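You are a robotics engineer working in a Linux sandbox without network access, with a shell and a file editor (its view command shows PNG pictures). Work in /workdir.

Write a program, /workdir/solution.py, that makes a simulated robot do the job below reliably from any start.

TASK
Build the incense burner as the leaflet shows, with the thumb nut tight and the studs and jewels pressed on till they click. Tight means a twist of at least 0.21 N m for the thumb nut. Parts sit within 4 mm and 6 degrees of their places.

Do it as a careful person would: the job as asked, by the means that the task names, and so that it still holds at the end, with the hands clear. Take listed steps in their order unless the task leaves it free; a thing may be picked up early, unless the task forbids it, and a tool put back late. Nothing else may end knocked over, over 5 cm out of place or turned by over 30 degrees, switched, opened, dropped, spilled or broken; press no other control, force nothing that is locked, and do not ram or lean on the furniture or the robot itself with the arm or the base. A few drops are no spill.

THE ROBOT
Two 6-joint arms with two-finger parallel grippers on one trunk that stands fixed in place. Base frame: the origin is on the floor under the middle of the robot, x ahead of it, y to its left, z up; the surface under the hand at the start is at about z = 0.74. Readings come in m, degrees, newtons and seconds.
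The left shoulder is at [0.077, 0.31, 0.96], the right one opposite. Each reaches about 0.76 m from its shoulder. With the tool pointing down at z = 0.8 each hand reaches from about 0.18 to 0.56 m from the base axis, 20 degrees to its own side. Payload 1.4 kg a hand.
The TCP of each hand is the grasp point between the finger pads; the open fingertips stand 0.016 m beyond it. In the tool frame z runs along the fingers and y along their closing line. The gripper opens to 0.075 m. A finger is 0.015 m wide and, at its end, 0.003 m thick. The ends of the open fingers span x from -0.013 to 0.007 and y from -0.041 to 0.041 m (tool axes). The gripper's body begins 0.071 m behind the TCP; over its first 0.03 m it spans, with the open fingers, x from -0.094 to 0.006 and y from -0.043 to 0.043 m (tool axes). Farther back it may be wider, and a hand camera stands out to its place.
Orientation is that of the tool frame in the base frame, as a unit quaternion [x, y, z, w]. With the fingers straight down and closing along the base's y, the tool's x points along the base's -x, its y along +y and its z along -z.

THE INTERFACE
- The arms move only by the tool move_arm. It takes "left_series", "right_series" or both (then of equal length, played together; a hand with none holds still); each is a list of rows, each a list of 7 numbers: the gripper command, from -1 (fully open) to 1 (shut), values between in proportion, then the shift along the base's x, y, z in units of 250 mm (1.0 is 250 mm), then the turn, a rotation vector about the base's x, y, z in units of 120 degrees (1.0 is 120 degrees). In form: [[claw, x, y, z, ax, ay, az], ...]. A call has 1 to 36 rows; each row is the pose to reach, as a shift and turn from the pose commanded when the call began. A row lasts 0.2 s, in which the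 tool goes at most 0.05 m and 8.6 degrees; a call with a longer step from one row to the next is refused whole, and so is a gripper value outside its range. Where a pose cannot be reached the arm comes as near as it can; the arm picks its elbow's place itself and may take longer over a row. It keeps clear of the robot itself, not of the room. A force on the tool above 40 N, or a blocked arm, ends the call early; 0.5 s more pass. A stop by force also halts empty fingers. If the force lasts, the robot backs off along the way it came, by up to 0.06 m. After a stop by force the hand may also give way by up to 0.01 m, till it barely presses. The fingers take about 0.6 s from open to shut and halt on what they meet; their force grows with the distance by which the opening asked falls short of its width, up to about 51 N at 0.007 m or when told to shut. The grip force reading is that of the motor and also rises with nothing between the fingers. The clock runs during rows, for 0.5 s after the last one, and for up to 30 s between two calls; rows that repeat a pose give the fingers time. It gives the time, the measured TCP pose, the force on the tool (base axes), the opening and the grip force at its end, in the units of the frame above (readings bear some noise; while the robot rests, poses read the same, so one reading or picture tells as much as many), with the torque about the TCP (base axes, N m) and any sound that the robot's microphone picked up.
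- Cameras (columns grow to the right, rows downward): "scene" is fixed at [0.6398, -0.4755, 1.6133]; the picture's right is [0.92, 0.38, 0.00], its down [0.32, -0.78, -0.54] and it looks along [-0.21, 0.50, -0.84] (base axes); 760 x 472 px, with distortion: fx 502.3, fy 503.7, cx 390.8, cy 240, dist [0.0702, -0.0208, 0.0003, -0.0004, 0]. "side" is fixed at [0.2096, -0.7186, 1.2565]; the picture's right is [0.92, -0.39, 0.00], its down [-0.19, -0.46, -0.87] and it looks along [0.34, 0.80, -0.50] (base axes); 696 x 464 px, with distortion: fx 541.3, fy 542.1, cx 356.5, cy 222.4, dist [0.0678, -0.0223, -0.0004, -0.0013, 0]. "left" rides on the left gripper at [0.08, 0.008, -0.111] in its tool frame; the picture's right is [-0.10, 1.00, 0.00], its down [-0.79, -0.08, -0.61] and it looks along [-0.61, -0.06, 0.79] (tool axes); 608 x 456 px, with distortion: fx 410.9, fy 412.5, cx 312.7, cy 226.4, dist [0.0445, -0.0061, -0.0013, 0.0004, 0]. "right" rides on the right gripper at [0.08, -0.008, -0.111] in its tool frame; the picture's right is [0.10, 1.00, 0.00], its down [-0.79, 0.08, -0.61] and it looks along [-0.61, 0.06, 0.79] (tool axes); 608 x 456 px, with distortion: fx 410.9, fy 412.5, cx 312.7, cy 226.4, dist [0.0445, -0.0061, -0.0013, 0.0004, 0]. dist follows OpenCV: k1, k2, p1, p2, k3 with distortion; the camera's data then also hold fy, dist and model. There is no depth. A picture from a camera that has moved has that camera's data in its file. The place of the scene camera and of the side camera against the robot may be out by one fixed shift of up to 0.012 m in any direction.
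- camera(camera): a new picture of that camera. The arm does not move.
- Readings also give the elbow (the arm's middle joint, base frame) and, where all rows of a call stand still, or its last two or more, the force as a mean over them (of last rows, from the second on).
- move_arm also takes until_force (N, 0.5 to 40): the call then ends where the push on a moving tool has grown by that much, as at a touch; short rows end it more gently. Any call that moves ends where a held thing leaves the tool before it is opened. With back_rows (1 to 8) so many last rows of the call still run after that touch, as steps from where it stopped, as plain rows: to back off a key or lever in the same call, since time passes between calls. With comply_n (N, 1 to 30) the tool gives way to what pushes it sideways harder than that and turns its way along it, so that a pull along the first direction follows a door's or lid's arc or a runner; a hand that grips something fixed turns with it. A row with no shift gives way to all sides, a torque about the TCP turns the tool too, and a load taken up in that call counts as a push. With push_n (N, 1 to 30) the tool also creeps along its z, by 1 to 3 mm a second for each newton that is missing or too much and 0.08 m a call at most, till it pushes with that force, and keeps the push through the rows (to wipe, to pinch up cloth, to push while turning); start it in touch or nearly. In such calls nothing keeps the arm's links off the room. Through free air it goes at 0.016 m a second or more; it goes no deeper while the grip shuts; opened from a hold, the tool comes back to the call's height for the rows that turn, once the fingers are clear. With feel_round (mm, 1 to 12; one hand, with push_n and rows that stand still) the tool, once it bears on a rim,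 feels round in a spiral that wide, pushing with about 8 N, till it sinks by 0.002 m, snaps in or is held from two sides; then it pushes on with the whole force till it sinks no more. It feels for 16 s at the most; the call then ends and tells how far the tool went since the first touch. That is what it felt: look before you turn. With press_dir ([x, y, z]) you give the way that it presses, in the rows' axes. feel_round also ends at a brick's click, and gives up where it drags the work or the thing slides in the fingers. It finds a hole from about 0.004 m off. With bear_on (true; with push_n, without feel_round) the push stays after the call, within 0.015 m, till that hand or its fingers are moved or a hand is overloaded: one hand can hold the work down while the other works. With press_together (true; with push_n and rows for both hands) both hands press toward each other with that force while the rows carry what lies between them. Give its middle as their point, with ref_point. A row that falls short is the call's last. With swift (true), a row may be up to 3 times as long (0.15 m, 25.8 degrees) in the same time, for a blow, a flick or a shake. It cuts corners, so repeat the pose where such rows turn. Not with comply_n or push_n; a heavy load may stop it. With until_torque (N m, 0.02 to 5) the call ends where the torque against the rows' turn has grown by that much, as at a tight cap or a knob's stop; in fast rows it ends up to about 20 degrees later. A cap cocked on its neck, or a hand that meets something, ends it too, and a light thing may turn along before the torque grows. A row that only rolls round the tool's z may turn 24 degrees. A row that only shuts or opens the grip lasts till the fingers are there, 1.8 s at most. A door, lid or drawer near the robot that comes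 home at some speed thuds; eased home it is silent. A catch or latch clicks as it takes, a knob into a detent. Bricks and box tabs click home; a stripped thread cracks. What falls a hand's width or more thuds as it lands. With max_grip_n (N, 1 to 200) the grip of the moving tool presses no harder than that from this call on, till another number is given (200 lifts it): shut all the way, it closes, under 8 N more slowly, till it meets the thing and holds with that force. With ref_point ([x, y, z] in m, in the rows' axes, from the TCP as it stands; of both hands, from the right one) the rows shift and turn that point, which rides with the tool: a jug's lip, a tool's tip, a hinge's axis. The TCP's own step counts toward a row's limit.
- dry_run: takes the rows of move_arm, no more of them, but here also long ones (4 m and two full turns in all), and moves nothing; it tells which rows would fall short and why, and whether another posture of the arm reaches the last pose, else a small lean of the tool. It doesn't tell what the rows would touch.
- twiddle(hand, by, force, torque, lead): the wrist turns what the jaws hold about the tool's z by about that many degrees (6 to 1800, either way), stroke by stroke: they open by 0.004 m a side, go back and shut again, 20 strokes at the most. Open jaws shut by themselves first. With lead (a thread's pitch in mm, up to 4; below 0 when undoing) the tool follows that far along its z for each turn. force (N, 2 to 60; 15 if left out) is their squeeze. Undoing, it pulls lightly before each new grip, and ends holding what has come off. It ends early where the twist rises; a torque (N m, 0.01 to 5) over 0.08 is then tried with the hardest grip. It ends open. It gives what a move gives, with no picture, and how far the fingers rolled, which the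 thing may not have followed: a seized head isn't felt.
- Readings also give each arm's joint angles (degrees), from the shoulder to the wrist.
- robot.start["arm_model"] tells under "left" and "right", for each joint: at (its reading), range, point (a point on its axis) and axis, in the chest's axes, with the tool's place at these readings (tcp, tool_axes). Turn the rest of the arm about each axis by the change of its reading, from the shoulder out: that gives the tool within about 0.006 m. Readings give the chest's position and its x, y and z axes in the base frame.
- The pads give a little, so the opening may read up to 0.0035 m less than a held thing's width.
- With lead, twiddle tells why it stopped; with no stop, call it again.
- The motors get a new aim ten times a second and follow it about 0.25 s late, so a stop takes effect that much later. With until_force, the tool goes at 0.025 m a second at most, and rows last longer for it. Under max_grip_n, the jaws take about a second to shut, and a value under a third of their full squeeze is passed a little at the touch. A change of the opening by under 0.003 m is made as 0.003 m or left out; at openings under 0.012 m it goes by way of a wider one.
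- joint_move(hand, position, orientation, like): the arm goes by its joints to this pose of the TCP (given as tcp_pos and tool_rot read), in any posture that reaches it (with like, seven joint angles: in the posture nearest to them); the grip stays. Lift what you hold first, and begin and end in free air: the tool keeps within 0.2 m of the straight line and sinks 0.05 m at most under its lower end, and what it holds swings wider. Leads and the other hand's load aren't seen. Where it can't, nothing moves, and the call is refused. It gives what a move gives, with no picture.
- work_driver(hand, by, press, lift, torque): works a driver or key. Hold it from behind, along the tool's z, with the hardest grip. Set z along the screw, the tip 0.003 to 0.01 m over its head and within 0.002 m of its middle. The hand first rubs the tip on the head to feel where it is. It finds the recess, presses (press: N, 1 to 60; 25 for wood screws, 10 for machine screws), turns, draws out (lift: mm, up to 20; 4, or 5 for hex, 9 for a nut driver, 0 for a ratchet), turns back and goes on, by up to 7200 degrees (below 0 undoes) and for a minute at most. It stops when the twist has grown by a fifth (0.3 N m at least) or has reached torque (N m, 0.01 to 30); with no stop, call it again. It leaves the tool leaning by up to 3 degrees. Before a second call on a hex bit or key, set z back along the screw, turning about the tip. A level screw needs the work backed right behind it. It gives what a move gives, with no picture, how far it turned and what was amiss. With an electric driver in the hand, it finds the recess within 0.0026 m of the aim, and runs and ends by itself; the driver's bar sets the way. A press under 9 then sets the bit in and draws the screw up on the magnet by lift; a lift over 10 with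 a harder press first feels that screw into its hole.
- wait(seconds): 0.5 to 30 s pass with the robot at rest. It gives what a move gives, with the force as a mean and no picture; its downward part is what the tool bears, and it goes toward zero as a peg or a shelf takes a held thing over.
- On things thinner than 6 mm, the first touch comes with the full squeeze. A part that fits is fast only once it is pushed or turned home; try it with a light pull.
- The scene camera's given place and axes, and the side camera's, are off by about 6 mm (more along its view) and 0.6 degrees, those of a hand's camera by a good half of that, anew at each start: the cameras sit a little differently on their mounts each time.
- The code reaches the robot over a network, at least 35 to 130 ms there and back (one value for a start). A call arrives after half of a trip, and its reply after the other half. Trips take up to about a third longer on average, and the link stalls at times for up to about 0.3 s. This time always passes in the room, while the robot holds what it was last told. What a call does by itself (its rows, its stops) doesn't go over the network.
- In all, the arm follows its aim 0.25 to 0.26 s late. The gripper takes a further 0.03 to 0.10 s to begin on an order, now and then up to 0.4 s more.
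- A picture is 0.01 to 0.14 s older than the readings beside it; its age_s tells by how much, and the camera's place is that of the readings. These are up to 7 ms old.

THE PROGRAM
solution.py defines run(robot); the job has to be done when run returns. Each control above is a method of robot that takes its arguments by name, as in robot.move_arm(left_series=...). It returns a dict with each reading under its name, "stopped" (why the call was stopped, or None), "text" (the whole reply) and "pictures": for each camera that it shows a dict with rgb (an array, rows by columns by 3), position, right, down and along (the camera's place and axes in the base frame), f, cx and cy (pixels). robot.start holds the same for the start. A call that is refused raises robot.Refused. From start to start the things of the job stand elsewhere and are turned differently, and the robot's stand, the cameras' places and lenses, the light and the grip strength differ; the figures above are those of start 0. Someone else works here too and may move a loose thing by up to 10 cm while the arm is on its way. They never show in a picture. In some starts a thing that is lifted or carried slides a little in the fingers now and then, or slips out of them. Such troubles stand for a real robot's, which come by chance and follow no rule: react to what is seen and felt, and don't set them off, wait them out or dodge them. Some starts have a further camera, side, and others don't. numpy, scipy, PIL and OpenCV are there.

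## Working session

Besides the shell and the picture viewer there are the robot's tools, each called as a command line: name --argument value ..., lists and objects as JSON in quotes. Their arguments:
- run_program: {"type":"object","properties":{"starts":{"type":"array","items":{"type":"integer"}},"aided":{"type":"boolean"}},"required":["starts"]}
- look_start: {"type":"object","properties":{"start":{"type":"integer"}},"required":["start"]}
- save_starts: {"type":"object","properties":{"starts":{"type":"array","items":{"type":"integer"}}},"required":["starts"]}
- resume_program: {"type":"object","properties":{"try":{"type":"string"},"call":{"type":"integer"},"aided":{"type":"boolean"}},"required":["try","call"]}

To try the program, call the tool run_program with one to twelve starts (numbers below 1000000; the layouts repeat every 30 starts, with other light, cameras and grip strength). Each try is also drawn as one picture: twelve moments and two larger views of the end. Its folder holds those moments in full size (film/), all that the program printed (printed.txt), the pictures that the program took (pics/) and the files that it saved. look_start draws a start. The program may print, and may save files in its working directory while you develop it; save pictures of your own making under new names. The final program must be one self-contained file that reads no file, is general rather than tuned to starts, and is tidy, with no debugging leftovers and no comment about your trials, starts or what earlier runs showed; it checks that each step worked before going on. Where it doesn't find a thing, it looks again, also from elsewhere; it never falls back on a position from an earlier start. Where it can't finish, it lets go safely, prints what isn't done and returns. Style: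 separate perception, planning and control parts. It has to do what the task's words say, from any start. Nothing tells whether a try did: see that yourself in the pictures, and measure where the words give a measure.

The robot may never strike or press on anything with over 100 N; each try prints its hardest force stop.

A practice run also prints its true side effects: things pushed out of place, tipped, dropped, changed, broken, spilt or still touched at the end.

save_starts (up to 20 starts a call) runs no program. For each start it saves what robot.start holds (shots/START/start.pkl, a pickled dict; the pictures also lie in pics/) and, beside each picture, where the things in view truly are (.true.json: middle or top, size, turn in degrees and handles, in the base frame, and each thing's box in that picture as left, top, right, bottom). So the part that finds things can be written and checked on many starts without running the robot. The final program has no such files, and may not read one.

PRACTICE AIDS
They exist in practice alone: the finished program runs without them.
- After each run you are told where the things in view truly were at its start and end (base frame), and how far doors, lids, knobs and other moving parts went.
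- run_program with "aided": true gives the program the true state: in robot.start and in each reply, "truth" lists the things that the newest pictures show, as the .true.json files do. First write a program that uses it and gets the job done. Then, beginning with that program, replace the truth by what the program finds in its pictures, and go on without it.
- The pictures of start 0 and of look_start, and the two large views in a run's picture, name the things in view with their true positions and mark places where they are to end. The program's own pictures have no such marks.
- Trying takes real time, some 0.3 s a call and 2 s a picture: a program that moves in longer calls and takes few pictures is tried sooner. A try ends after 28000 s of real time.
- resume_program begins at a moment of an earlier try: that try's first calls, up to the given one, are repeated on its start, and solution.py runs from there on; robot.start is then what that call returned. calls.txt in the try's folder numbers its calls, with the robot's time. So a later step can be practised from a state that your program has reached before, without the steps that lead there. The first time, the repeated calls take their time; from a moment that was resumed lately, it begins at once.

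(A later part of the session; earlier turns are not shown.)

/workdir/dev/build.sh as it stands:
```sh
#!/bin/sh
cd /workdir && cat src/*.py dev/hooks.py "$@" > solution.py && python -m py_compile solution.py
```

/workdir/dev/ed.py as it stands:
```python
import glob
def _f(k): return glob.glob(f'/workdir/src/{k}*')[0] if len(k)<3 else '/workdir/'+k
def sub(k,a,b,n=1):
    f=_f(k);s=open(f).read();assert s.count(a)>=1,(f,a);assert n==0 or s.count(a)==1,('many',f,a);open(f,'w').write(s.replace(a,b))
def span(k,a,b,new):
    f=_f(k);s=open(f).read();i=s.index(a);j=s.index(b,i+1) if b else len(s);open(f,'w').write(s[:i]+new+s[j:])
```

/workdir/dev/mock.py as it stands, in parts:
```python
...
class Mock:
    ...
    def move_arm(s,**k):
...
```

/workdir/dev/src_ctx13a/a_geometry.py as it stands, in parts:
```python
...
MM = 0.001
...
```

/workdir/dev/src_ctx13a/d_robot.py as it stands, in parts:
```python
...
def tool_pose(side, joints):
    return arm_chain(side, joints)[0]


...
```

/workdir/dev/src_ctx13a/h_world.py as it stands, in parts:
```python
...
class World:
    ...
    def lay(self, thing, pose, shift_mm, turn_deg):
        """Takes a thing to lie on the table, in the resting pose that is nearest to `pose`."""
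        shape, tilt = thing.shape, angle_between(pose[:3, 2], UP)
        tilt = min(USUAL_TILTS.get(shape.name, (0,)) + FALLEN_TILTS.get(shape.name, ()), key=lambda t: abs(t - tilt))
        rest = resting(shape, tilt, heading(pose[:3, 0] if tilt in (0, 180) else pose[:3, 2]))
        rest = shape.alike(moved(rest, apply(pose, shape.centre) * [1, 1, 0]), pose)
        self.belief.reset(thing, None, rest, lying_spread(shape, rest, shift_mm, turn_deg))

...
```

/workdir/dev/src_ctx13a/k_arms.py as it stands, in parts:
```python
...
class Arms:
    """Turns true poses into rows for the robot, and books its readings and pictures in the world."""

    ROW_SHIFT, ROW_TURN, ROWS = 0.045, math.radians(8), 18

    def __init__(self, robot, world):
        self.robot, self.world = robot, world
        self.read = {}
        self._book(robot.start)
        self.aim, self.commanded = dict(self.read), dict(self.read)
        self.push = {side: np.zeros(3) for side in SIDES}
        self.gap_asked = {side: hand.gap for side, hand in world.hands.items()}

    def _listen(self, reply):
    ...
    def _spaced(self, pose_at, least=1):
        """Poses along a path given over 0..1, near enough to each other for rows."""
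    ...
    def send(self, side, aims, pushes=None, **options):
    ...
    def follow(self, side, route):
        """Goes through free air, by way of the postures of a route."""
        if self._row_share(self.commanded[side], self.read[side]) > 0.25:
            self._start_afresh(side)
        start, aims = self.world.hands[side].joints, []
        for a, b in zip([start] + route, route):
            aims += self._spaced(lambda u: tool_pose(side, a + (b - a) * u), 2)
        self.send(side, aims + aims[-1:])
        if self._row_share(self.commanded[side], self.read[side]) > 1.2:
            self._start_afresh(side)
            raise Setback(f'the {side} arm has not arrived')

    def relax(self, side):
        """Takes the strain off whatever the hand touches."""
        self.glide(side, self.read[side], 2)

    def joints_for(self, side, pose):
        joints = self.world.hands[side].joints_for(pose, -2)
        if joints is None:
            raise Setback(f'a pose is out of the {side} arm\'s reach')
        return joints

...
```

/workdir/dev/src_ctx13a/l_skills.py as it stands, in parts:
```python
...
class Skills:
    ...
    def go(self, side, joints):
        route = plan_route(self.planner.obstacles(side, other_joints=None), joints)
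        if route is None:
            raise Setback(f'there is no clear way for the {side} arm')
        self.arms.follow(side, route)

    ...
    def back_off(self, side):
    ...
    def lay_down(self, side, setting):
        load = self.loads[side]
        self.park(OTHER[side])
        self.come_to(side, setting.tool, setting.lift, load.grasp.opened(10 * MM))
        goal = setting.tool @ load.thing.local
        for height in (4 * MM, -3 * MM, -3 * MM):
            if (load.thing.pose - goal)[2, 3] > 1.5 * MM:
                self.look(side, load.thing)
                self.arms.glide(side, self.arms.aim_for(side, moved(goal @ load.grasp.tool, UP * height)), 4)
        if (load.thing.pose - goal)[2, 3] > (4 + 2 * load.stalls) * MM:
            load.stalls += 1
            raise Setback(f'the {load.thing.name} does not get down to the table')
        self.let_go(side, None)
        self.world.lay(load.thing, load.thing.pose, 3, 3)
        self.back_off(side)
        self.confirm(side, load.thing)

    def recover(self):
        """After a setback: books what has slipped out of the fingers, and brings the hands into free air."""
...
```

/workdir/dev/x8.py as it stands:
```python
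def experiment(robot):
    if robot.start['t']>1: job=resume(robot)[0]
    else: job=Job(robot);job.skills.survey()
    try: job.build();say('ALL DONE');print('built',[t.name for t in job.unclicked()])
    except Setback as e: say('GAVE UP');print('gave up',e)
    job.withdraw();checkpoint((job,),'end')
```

View /workdir/dev/v.png

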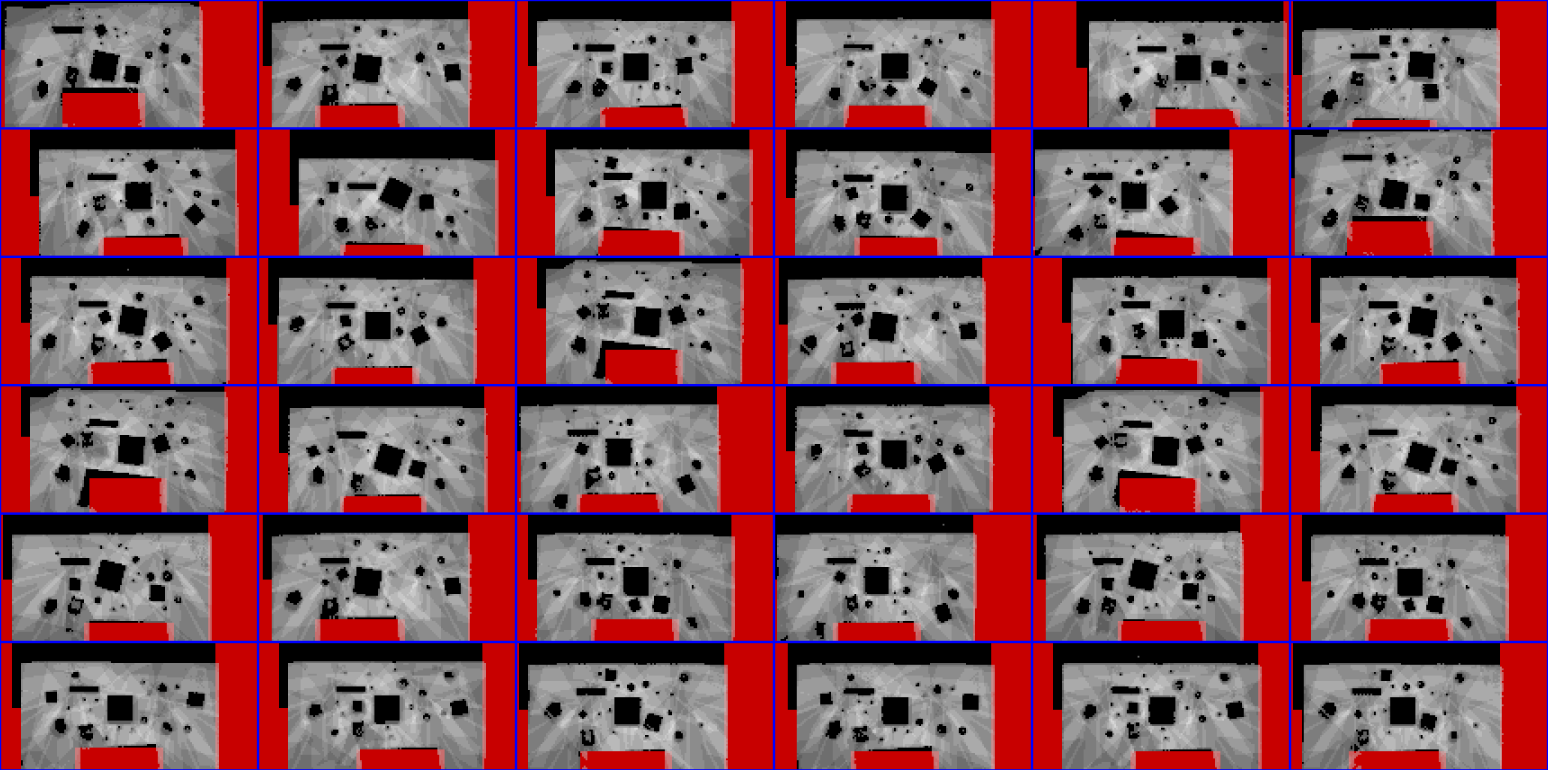

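```bash
cd /workdir && cat > solution.py <<'E'
import numpy as np, cv2
def run(robot):
    ims=[]
    def shot(tag,r=None):
        p=robot.camera(camera='left')['pictures']['left']['rgb'][::-1,::-1,::-1]
        c=cv2.resize(np.ascontiguousarray(p[190:320,235:365]),None,fx=2.5,fy=2.5);cv2.putText(c,tag,(3,14),0,.5,(0,255,255),1);ims.append(c)
        if r: print(tag,r['left_tcp_pos'],r['left_force'],r['left_finger_gap'])
    def mv(claw,d,n): return robot.move_arm(left_series=[[claw]+list(np.array(d)*min(1,(k+1)/max(1,n-1))/250)+[0,0,0] for k in range(n)])
    shot('start',robot.start)
    shot('down',mv(1,(-.6,1.3,-5.5),5))
    shot('relax',mv(1,(2.2,-.6,11.2),3))
    shot('open',mv(1-2*23.8/75,(0,0,0),2))
    shot('up',mv(1-2*23.8/75,(-2.4,7,32.5),5))
    cv2.imwrite('/workdir/dev/v.png',np.hstack(ims));cv2.imwrite('steps.png',np.hstack(ims))
E
```

```text
(no output)
```

resume_program --try "046_start248" --call 223

```text
start 248: the program ran to its end; ended at 364 s after 9 calls; force stops 0; side effects: none; picture: runs/047_start248/film.png
truly, at the start (base frame, m): burner foot middle [0.481, 0.083, 0.822], turned -5.0 degrees; brass band middle [0.348, 0.294, 0.745], turned 11.0 degrees; turned bead middle [0.219, 0.284, 0.756], turned -17.0 degrees; brass band middle [0.432, 0.377, 0.745], turned 82.0 degrees; flared neck middle [0.608, 0.402, 0.752], turned -74.0 degrees; square capital middle [0.449, 0.244, 0.753], turned -67.0 degrees; thick washer middle [0.352, 0.192, 0.743], turned -64.0 degrees; burner body middle [0.421, -0.163, 0.79], turned 2.0 degrees; brass liner middle [0.6, -0.293, 0.758], turned -112.0 degrees; iron grate middle [0.229, -0.252, 0.75], turned 27.0 degrees; pierced lid middle [0.436, -0.272, 0.766],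 turned -50.0 degrees; thumb nut middle [0.607, 0.32, 0.747], turned -87.0 degrees; brass corner stud middle [0.213, 0.023, 0.749], turned 106.0 degrees; red jewel middle [0.223, 0.398, 0.746], turned 16.0 degrees; brass corner stud middle [0.352, -0.163, 0.747], turned -19.0 degrees; red jewel middle [0.256, 0.08, 0.746], turned -177.0 degrees
truly, at the end (base frame, m): burner foot middle [0.374, 0.097, 0.822], turned 0.0 degrees; brass band middle [0.348, 0.294, 0.745], turned 11.0 degrees; turned bead middle [0.219, 0.284, 0.756], turned -17.0 degrees; brass band middle [0.432, 0.377, 0.745], turned 82.0 degrees; flared neck middle [0.608, 0.402, 0.752], turned -74.0 degrees; square capital middle [0.449, 0.244, 0.753], turned -67.0 degrees; thick washer middle [0.354, 0.393, 0.743], turned -34.0 degrees; burner body middle [0.421, -0.163, 0.79], turned 2.0 degrees; brass liner middle [0.6, -0.293, 0.758], turned -112.0 degrees; iron grate middle [0.229, -0.252, 0.75], turned 27.0 degrees; pierced lid middle [0.436, -0.272, 0.766], turned -50.0 degrees; thumb nut middle [0.607, 0.32, 0.747], turned -87.0 degrees; brass corner stud middle [0.394, -0.002, 0.747], turned -177.0 degrees; red jewel middle [0.223, 0.398, 0.746], turned 16.0 degrees; brass corner stud middle [0.352, -0.163, 0.747], turned -19.0 degrees; red jewel middle [0.256, 0.08, 0.746], turned -177.0 degrees
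start [0.4187, -0.0609, 0.7631] [-1.8, 0.8, 2.5] 0.0122
down [0.4188, -0.0614, 0.7629] [-3.2, 2.1, 1.4] 0.0122
relax [0.4192, -0.0612, 0.7638] [-4.4, 1.1, 0.5] 0.0122
open [0.4193, -0.062, 0.7654] [-1.8, 0.6, 0.8] 0.0242
up [0.4142, -0.0556, 0.7921] [-0.8, 0.9, 0.7] 0.0242
```

View /workdir/runs/047_start248/steps.png

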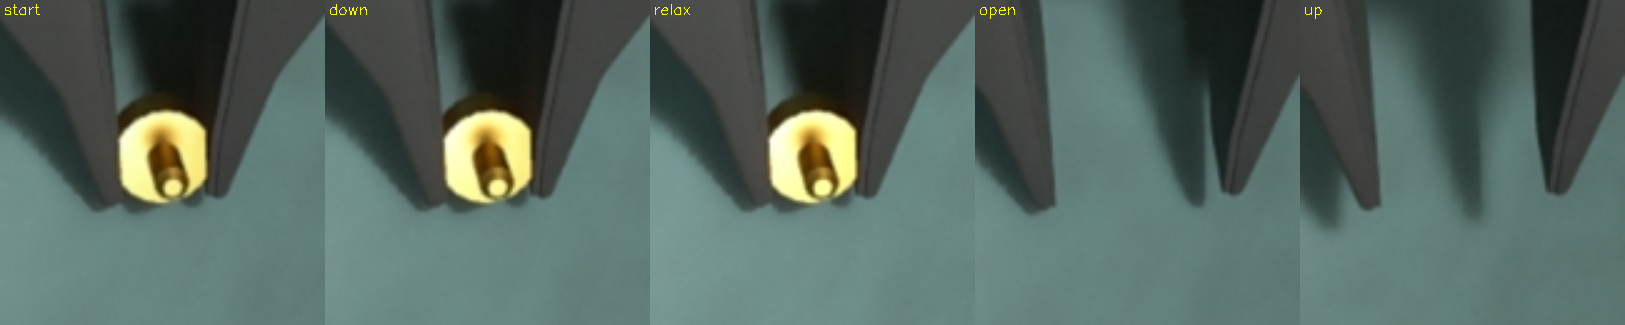

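```bash
cd /workdir && cat > solution.py <<'E'
import numpy as np, cv2
def run(robot):
    ims=[]
    def shot(tag,r=None):
        p=robot.camera(camera='left')['pictures']['left']['rgb'][::-1,::-1,::-1]
        c=cv2.resize(np.ascontiguousarray(p[190:320,235:365]),None,fx=1.7,fy=1.7);cv2.putText(c,tag,(3,14),0,.5,(0,255,255),1);ims.append(c)
        if r: print(tag,r['left_tcp_pos'],r['left_force'],r['left_finger_gap'],r['left_grasp_force'])
    def mv(claw,d,n,**k): return robot.move_arm(left_series=[[claw]+list(np.array(d)*min(1,(k+1)/max(1,n-1))/250)+[0,0,0] for k in range(n)],**k)
    mv(1,(-.6,1.3,-5.5),5)
    shot('relax',mv(1,(2.2,-.6,11.2),3))
    shot('ease',mv(1,(0,0,0),3,max_grip_n=5))
    shot('open',mv(1-2*23.8/75,(0,0,0),2))
    for k in range(3):
        shot('grip',mv(1,(0,0,0),2,max_grip_n=200))
        shot('ease',mv(1,(0,0,0),3,max_grip_n=5))
        shot('open',mv(1-2*23.8/75,(0,0,0),2))
    for k in range(4):
        shot('grip',mv(1,(0,0,0),2,max_grip_n=200))
        shot('open hard',mv(1-2*23.8/75,(0,0,0),2))
    cv2.imwrite('steps.png',np.vstack([np.hstack(ims[k:k+7]) for k in (0,7,14)]))
E
```

```text
(no output)
```

resume_program --try "046_start248" --call 223

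```text
start 248: the program crashed; ended at 386 s after 41 calls; force stops 0; side effects: none; picture: runs/048_start248/film.png
truly, at the start (base frame, m): burner foot middle [0.481, 0.083, 0.822], turned -5.0 degrees; brass band middle [0.348, 0.294, 0.745], turned 11.0 degrees; turned bead middle [0.219, 0.284, 0.756], turned -17.0 degrees; brass band middle [0.432, 0.377, 0.745], turned 82.0 degrees; flared neck middle [0.608, 0.402, 0.752], turned -74.0 degrees; square capital middle [0.449, 0.244, 0.753], turned -67.0 degrees; thick washer middle [0.352, 0.192, 0.743], turned -64.0 degrees; burner body middle [0.421, -0.163, 0.79], turned 2.0 degrees; brass liner middle [0.6, -0.293, 0.758], turned -112.0 degrees; iron grate middle [0.229, -0.252, 0.75], turned 27.0 degrees; pierced lid middle [0.436, -0.272, 0.766], turned -50.0 degrees; thumb nut middle [0.607, 0.32, 0.747], turned -87.0 degrees; brass corner stud middle [0.213, 0.023, 0.749], turned 106.0 degrees; red jewel middle [0.223, 0.398, 0.746], turned 16.0 degrees; brass corner stud middle [0.352, -0.163, 0.747], turned -19.0 degrees; red jewel middle [0.256, 0.08, 0.746], turned -177.0 degrees
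truly, at the end (base frame, m): burner foot middle [0.374, 0.097, 0.822], turned 0.0 degrees; brass band middle [0.348, 0.294, 0.745], turned 11.0 degrees; turned bead middle [0.219, 0.284, 0.756], turned -17.0 degrees; brass band middle [0.432, 0.377, 0.745], turned 82.0 degrees; flared neck middle [0.608, 0.402, 0.752], turned -74.0 degrees; square capital middle [0.449, 0.244, 0.753], turned -67.0 degrees; thick washer middle [0.354, 0.393, 0.743], turned -34.0 degrees; burner body middle [0.421, -0.163, 0.79], turned 2.0 degrees; brass liner middle [0.6, -0.293, 0.758], turned -112.0 degrees; iron grate middle [0.229, -0.252, 0.75], turned 27.0 degrees; pierced lid middle [0.436, -0.272, 0.766], turned -50.0 degrees; thumb nut middle [0.607, 0.32, 0.747], turned -87.0 degrees; brass corner stud middle [0.414, -0.068, 0.749], turned 126.0 degrees; red jewel middle [0.223, 0.398, 0.746], turned 16.0 degrees; brass corner stud middle [0.352, -0.163, 0.747], turned -19.0 degrees; red jewel middle [0.256, 0.08, 0.746], turned -177.0 degrees
relax [0.4191, -0.0608, 0.7635] [1.4, -0.6, 2.4] 0.0122 58.2
ease [0.419, -0.061, 0.7637] [-1.2, 1.2, 0.8] 0.0131 6.7
open [0.4215, -0.0614, 0.7648] [-7.8, 3.6, 2.8] 0.024 0.1
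grip [0.4206, -0.0619, 0.7649] [0.9, -1.6, 0.9] 0.0139 57.8
ease [0.4197, -0.0617, 0.765] [0.2, -0.2, 0.1] 0.0146 6.8
open [0.4198, -0.0621, 0.7651] [1.0, 0.4, 0.5] 0.0238 0.1
grip [0.4199, -0.0622, 0.7652] [3.2, -1.3, 1.4] 0.014 58.3
ease [0.42, -0.0619, 0.7652] [2.1, -0.3, 1.3] 0.0148 6.3
open [0.4199, -0.0619, 0.7652] [2.1, -1.8, 0.2] 0.0238 0.1
grip [0.4199, -0.062, 0.7652] [1.2, -0.1, 0.3] 0.0125 58.1
ease [0.4199, -0.062, 0.7652] [1.4, -1.0, 0.6] 0.0131 9.4
open [0.4199, -0.062, 0.7652] [0.7, -0.5, 0.5] 0.0241 0.1
grip [0.42, -0.0621, 0.7653] [1.1, -0.6, 0.2] 0.0124 58.6
open hard [0.4193, -0.0612, 0.7649] [-2.4, 1.8, -0.1] 0.0234 0.1
grip [0.4195, -0.0614, 0.7644] [1.9, -1.1, 0.2] 0.0124 57.9
open hard [0.4203, -0.0619, 0.7651] [2.1, -0.8, 0.5] 0.0234 0.1
grip [0.4199, -0.062, 0.7652] [0.7, -0.5, 0.1] 0.0125 57.8
open hard [0.42, -0.0619, 0.7652] [1.4, -0.5, -0.1] 0.0235 0.1
grip [0.42, -0.062, 0.7653] [2.5, -0.8, 1.1] 0.0125 58.1
open hard [0.4201, -0.0617, 0.765] [2.1, -1.0, 1.3] 0.0235 0.1
Traceback (most recent call last):
  File "solution.py", line 20, in run
    cv2.imwrite('steps.png',np.vstack([np.hstack(ims[k:k+7]) for k in (0,7,14)]))
                            ~~~~~~~~~^^^^^^^^^^^^^^^^^^^^^^^^^^^^^^^^^^^^^^^^^^^
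ValueError: all the input array dimensions except for the concatenation axis must match exactly, but along dimension 1, the array at index 0 has size 1547 and the array at index 2 has size 1326
```

View /workdir/runs/048_start248/steps.png

```text
The path /workdir/runs/048_start248/steps.png does not exist. Please provide a valid path.
```

```bash
cd /workdir && grep -n "max_grip" src/*.py; cat > dev/x9.py <<'E'
import numpy as np, cv2
def run(robot):
    def mv(claw,d,n,**k): return robot.move_arm(left_series=[[claw]+list(np.array(d)*min(1,(k+1)/max(1,n-1))/250)+[0,0,0] for k in range(n)],**k)
    out=[]
    for i,ease in enumerate(PLAN):
        mv(1,(-.6,1.3,-5.5) if i==0 else (0,0,-11.2),5+VAR)
        r=mv(1,(2.2,-.6,11.2) if i==0 else (0,0,11.2),3)
        if ease: mv(1,(0,0,0),3,max_grip_n=5)
        o=mv(1-2*23.8/75,(0,0,0),2)
        g=mv(1,(0,0,0),2,max_grip_n=200);out.append((ease,r['left_tcp_pos'][2],o['left_tcp_pos'][2],g['left_finger_gap']))
        if g['left_finger_gap']<.008: break
    print(out)
E
(echo "PLAN=[1]*6+[0]*8;VAR=1"; cat dev/x9.py) > solution.py
```

```text
(no output)
```

resume_program --try "046_start248" --call 223

```text
start 248: the program ran to its end; ended at 441 s after 62 calls; force stops 0; side effects: bu stud0 is still touched; picture: runs/049_start248/film.png
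truly, at the start (base frame, m): burner foot middle [0.481, 0.083, 0.822], turned -5.0 degrees; brass band middle [0.348, 0.294, 0.745], turned 11.0 degrees; turned bead middle [0.219, 0.284, 0.756], turned -17.0 degrees; brass band middle [0.432, 0.377, 0.745], turned 82.0 degrees; flared neck middle [0.608, 0.402, 0.752], turned -74.0 degrees; square capital middle [0.449, 0.244, 0.753], turned -67.0 degrees; thick washer middle [0.352, 0.192, 0.743], turned -64.0 degrees; burner body middle [0.421, -0.163, 0.79], turned 2.0 degrees; brass liner middle [0.6, -0.293, 0.758], turned -112.0 degrees; iron grate middle [0.229, -0.252, 0.75], turned 27.0 degrees; pierced lid middle [0.436, -0.272, 0.766], turned -50.0 degrees; thumb nut middle [0.607, 0.32, 0.747], turned -87.0 degrees; brass corner stud middle [0.213, 0.023, 0.749], turned 106.0 degrees; red jewel middle [0.223, 0.398, 0.746], turned 16.0 degrees; brass corner stud middle [0.352, -0.163, 0.747], turned -19.0 degrees; red jewel middle [0.256, 0.08, 0.746], turned -177.0 degrees
truly, at the end (base frame, m): burner foot middle [0.374, 0.097, 0.822], turned 0.0 degrees; brass band middle [0.348, 0.294, 0.745], turned 11.0 degrees; turned bead middle [0.219, 0.284, 0.756], turned -17.0 degrees; brass band middle [0.432, 0.377, 0.745], turned 82.0 degrees; flared neck middle [0.608, 0.402, 0.752], turned -74.0 degrees; square capital middle [0.449, 0.244, 0.753], turned -67.0 degrees; thick washer middle [0.354, 0.393, 0.743], turned -34.0 degrees; burner body middle [0.421, -0.163, 0.79], turned 2.0 degrees; brass liner middle [0.6, -0.293, 0.758], turned -112.0 degrees; iron grate middle [0.229, -0.252, 0.75], turned 27.0 degrees; pierced lid middle [0.436, -0.272, 0.766], turned -50.0 degrees; thumb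 nut middle [0.607, 0.32, 0.747], turned -87.0 degrees; brass corner stud middle [0.416, -0.065, 0.749], turned 148.0 degrees; red jewel middle [0.223, 0.398, 0.746], turned 16.0 degrees; brass corner stud middle [0.352, -0.163, 0.747], turned -19.0 degrees; red jewel middle [0.256, 0.08, 0.746], turned -177.0 degrees
[(1, 0.7636, 0.7654, 0.0124), (1, 0.7655, 0.7652, 0.0124), (1, 0.7654, 0.7651, 0.0124), (1, 0.7652, 0.7652, 0.0124), (1, 0.7655, 0.7649, 0.0124), (1, 0.7649, 0.7652, 0.0124), (0, 0.7645, 0.765, 0.0124), (0, 0.7647, 0.7651, 0.0124), (0, 0.7655, 0.765, 0.0124), (0, 0.765, 0.7649, 0.0124), (0, 0.7653, 0.7653, 0.0124), (0, 0.7655, 0.7652, 0.0122), (0, 0.7654, 0.7654, 0.0124), (0, 0.7654, 0.7652, 0.0122)]
```

```bash
cd /workdir && (echo "PLAN=[0]*8;VAR=2"; cat dev/x9.py) > solution.py
```

```text
(no output)
```

resume_program --try "046_start248" --call 223

```text
start 248: the program ran to its end; ended at 387 s after 20 calls; force stops 0; side effects: none; picture: runs/050_start248/film.png
truly, at the start (base frame, m): burner foot middle [0.481, 0.083, 0.822], turned -5.0 degrees; brass band middle [0.348, 0.294, 0.745], turned 11.0 degrees; turned bead middle [0.219, 0.284, 0.756], turned -17.0 degrees; brass band middle [0.432, 0.377, 0.745], turned 82.0 degrees; flared neck middle [0.608, 0.402, 0.752], turned -74.0 degrees; square capital middle [0.449, 0.244, 0.753], turned -67.0 degrees; thick washer middle [0.352, 0.192, 0.743], turned -64.0 degrees; burner body middle [0.421, -0.163, 0.79], turned 2.0 degrees; brass liner middle [0.6, -0.293, 0.758], turned -112.0 degrees; iron grate middle [0.229, -0.252, 0.75], turned 27.0 degrees; pierced lid middle [0.436, -0.272, 0.766], turned -50.0 degrees; thumb nut middle [0.607, 0.32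, 0.747], turned -87.0 degrees; brass corner stud middle [0.213, 0.023, 0.749], turned 106.0 degrees; red jewel middle [0.223, 0.398, 0.746], turned 16.0 degrees; brass corner stud middle [0.352, -0.163, 0.747], turned -19.0 degrees; red jewel middle [0.256, 0.08, 0.746], turned -177.0 degrees
truly, at the end (base frame, m): burner foot middle [0.374, 0.097, 0.822], turned 0.0 degrees; brass band middle [0.348, 0.294, 0.745], turned 11.0 degrees; turned bead middle [0.219, 0.284, 0.756], turned -17.0 degrees; brass band middle [0.432, 0.377, 0.745], turned 82.0 degrees; flared neck middle [0.608, 0.402, 0.752], turned -74.0 degrees; square capital middle [0.449, 0.244, 0.753], turned -67.0 degrees; thick washer middle [0.354, 0.393, 0.743], turned -34.0 degrees; burner body middle [0.421, -0.163, 0.79], turned 2.0 degrees; brass liner middle [0.6, -0.293, 0.758], turned -112.0 degrees; iron grate middle [0.229, -0.252, 0.75], turned 27.0 degrees; pierced lid middle [0.436, -0.272, 0.766], turned -50.0 degrees; thumb nut middle [0.607, 0.32, 0.747], turned -87.0 degrees; brass corner stud middle [0.411, -0.083, 0.747], turned 142.0 degrees; red jewel middle [0.223, 0.398, 0.746], turned 16.0 degrees; brass corner stud middle [0.352, -0.163, 0.747], turned -19.0 degrees; red jewel middle [0.256, 0.08, 0.746], turned -177.0 degrees
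[(0, 0.7639, 0.7654, 0.0142), (0, 0.7647, 0.7651, 0.014), (0, 0.765, 0.7655, 0.014), (0, 0.7653, 0.7654, 0.0124), (0, 0.7635, 0.7653, 0.0)]
```

```bash
cd /workdir && PYTHONPATH=dev python - <<'E'
from ed import *
sub('k',"""    ROW_SHIFT, ROW_TURN, ROWS = 0.045, math.radians(8), 18
""","""    ROW_SHIFT, ROW_TURN, ROWS = 0.045, math.radians(8), 18
    SLACK_GRIP, FULL_GRIP = 5, 200
""")
sub('k',"""            aims += self._spaced(lambda u: tool_pose(side, a + (b - a) * u), 2)
        self.send(side, aims + aims[-1:])
""","""            aims += self._spaced(lambda u: tool_pose(side, a + (b - a) * u), 2)
        self.send(side, aims + aims[-1:], max_grip_n=self.FULL_GRIP)
""")
sub('k',"""    def joints_for(self, side, pose):
""","""    def slacken(self, side):
        \"\"\"Eases the squeeze till the next route, so that a rounded part does not spring away as it is let go.\"\"\"
        self.relax(side)
        self.send(side, [self.aim[side]] * 3, max_grip_n=self.SLACK_GRIP)

    def joints_for(self, side, pose):
""")
sub('l',"""        self.world.lay(load.thing, load.thing.pose, 3, 3)
        self.back_off(side)
""","""        self.world.lay(load.thing, load.thing.pose, 3, 3)
        if load.thing.name == 'stud' and load.gap > 6 * MM:
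            self.arms.slacken(side)
        self.back_off(side)
""")
E
grep -n "set_gap(.*=" src/*.py; timeout 500 python dev/mock.py 'runs/046_start248/cp/0037*' | tail -3 | cut -c1-300; sh dev/build.sh dev/xlib.py dev/x8.py
```

```text
046_start248 ok calls 566 cpu 54 moves 25 {}
```

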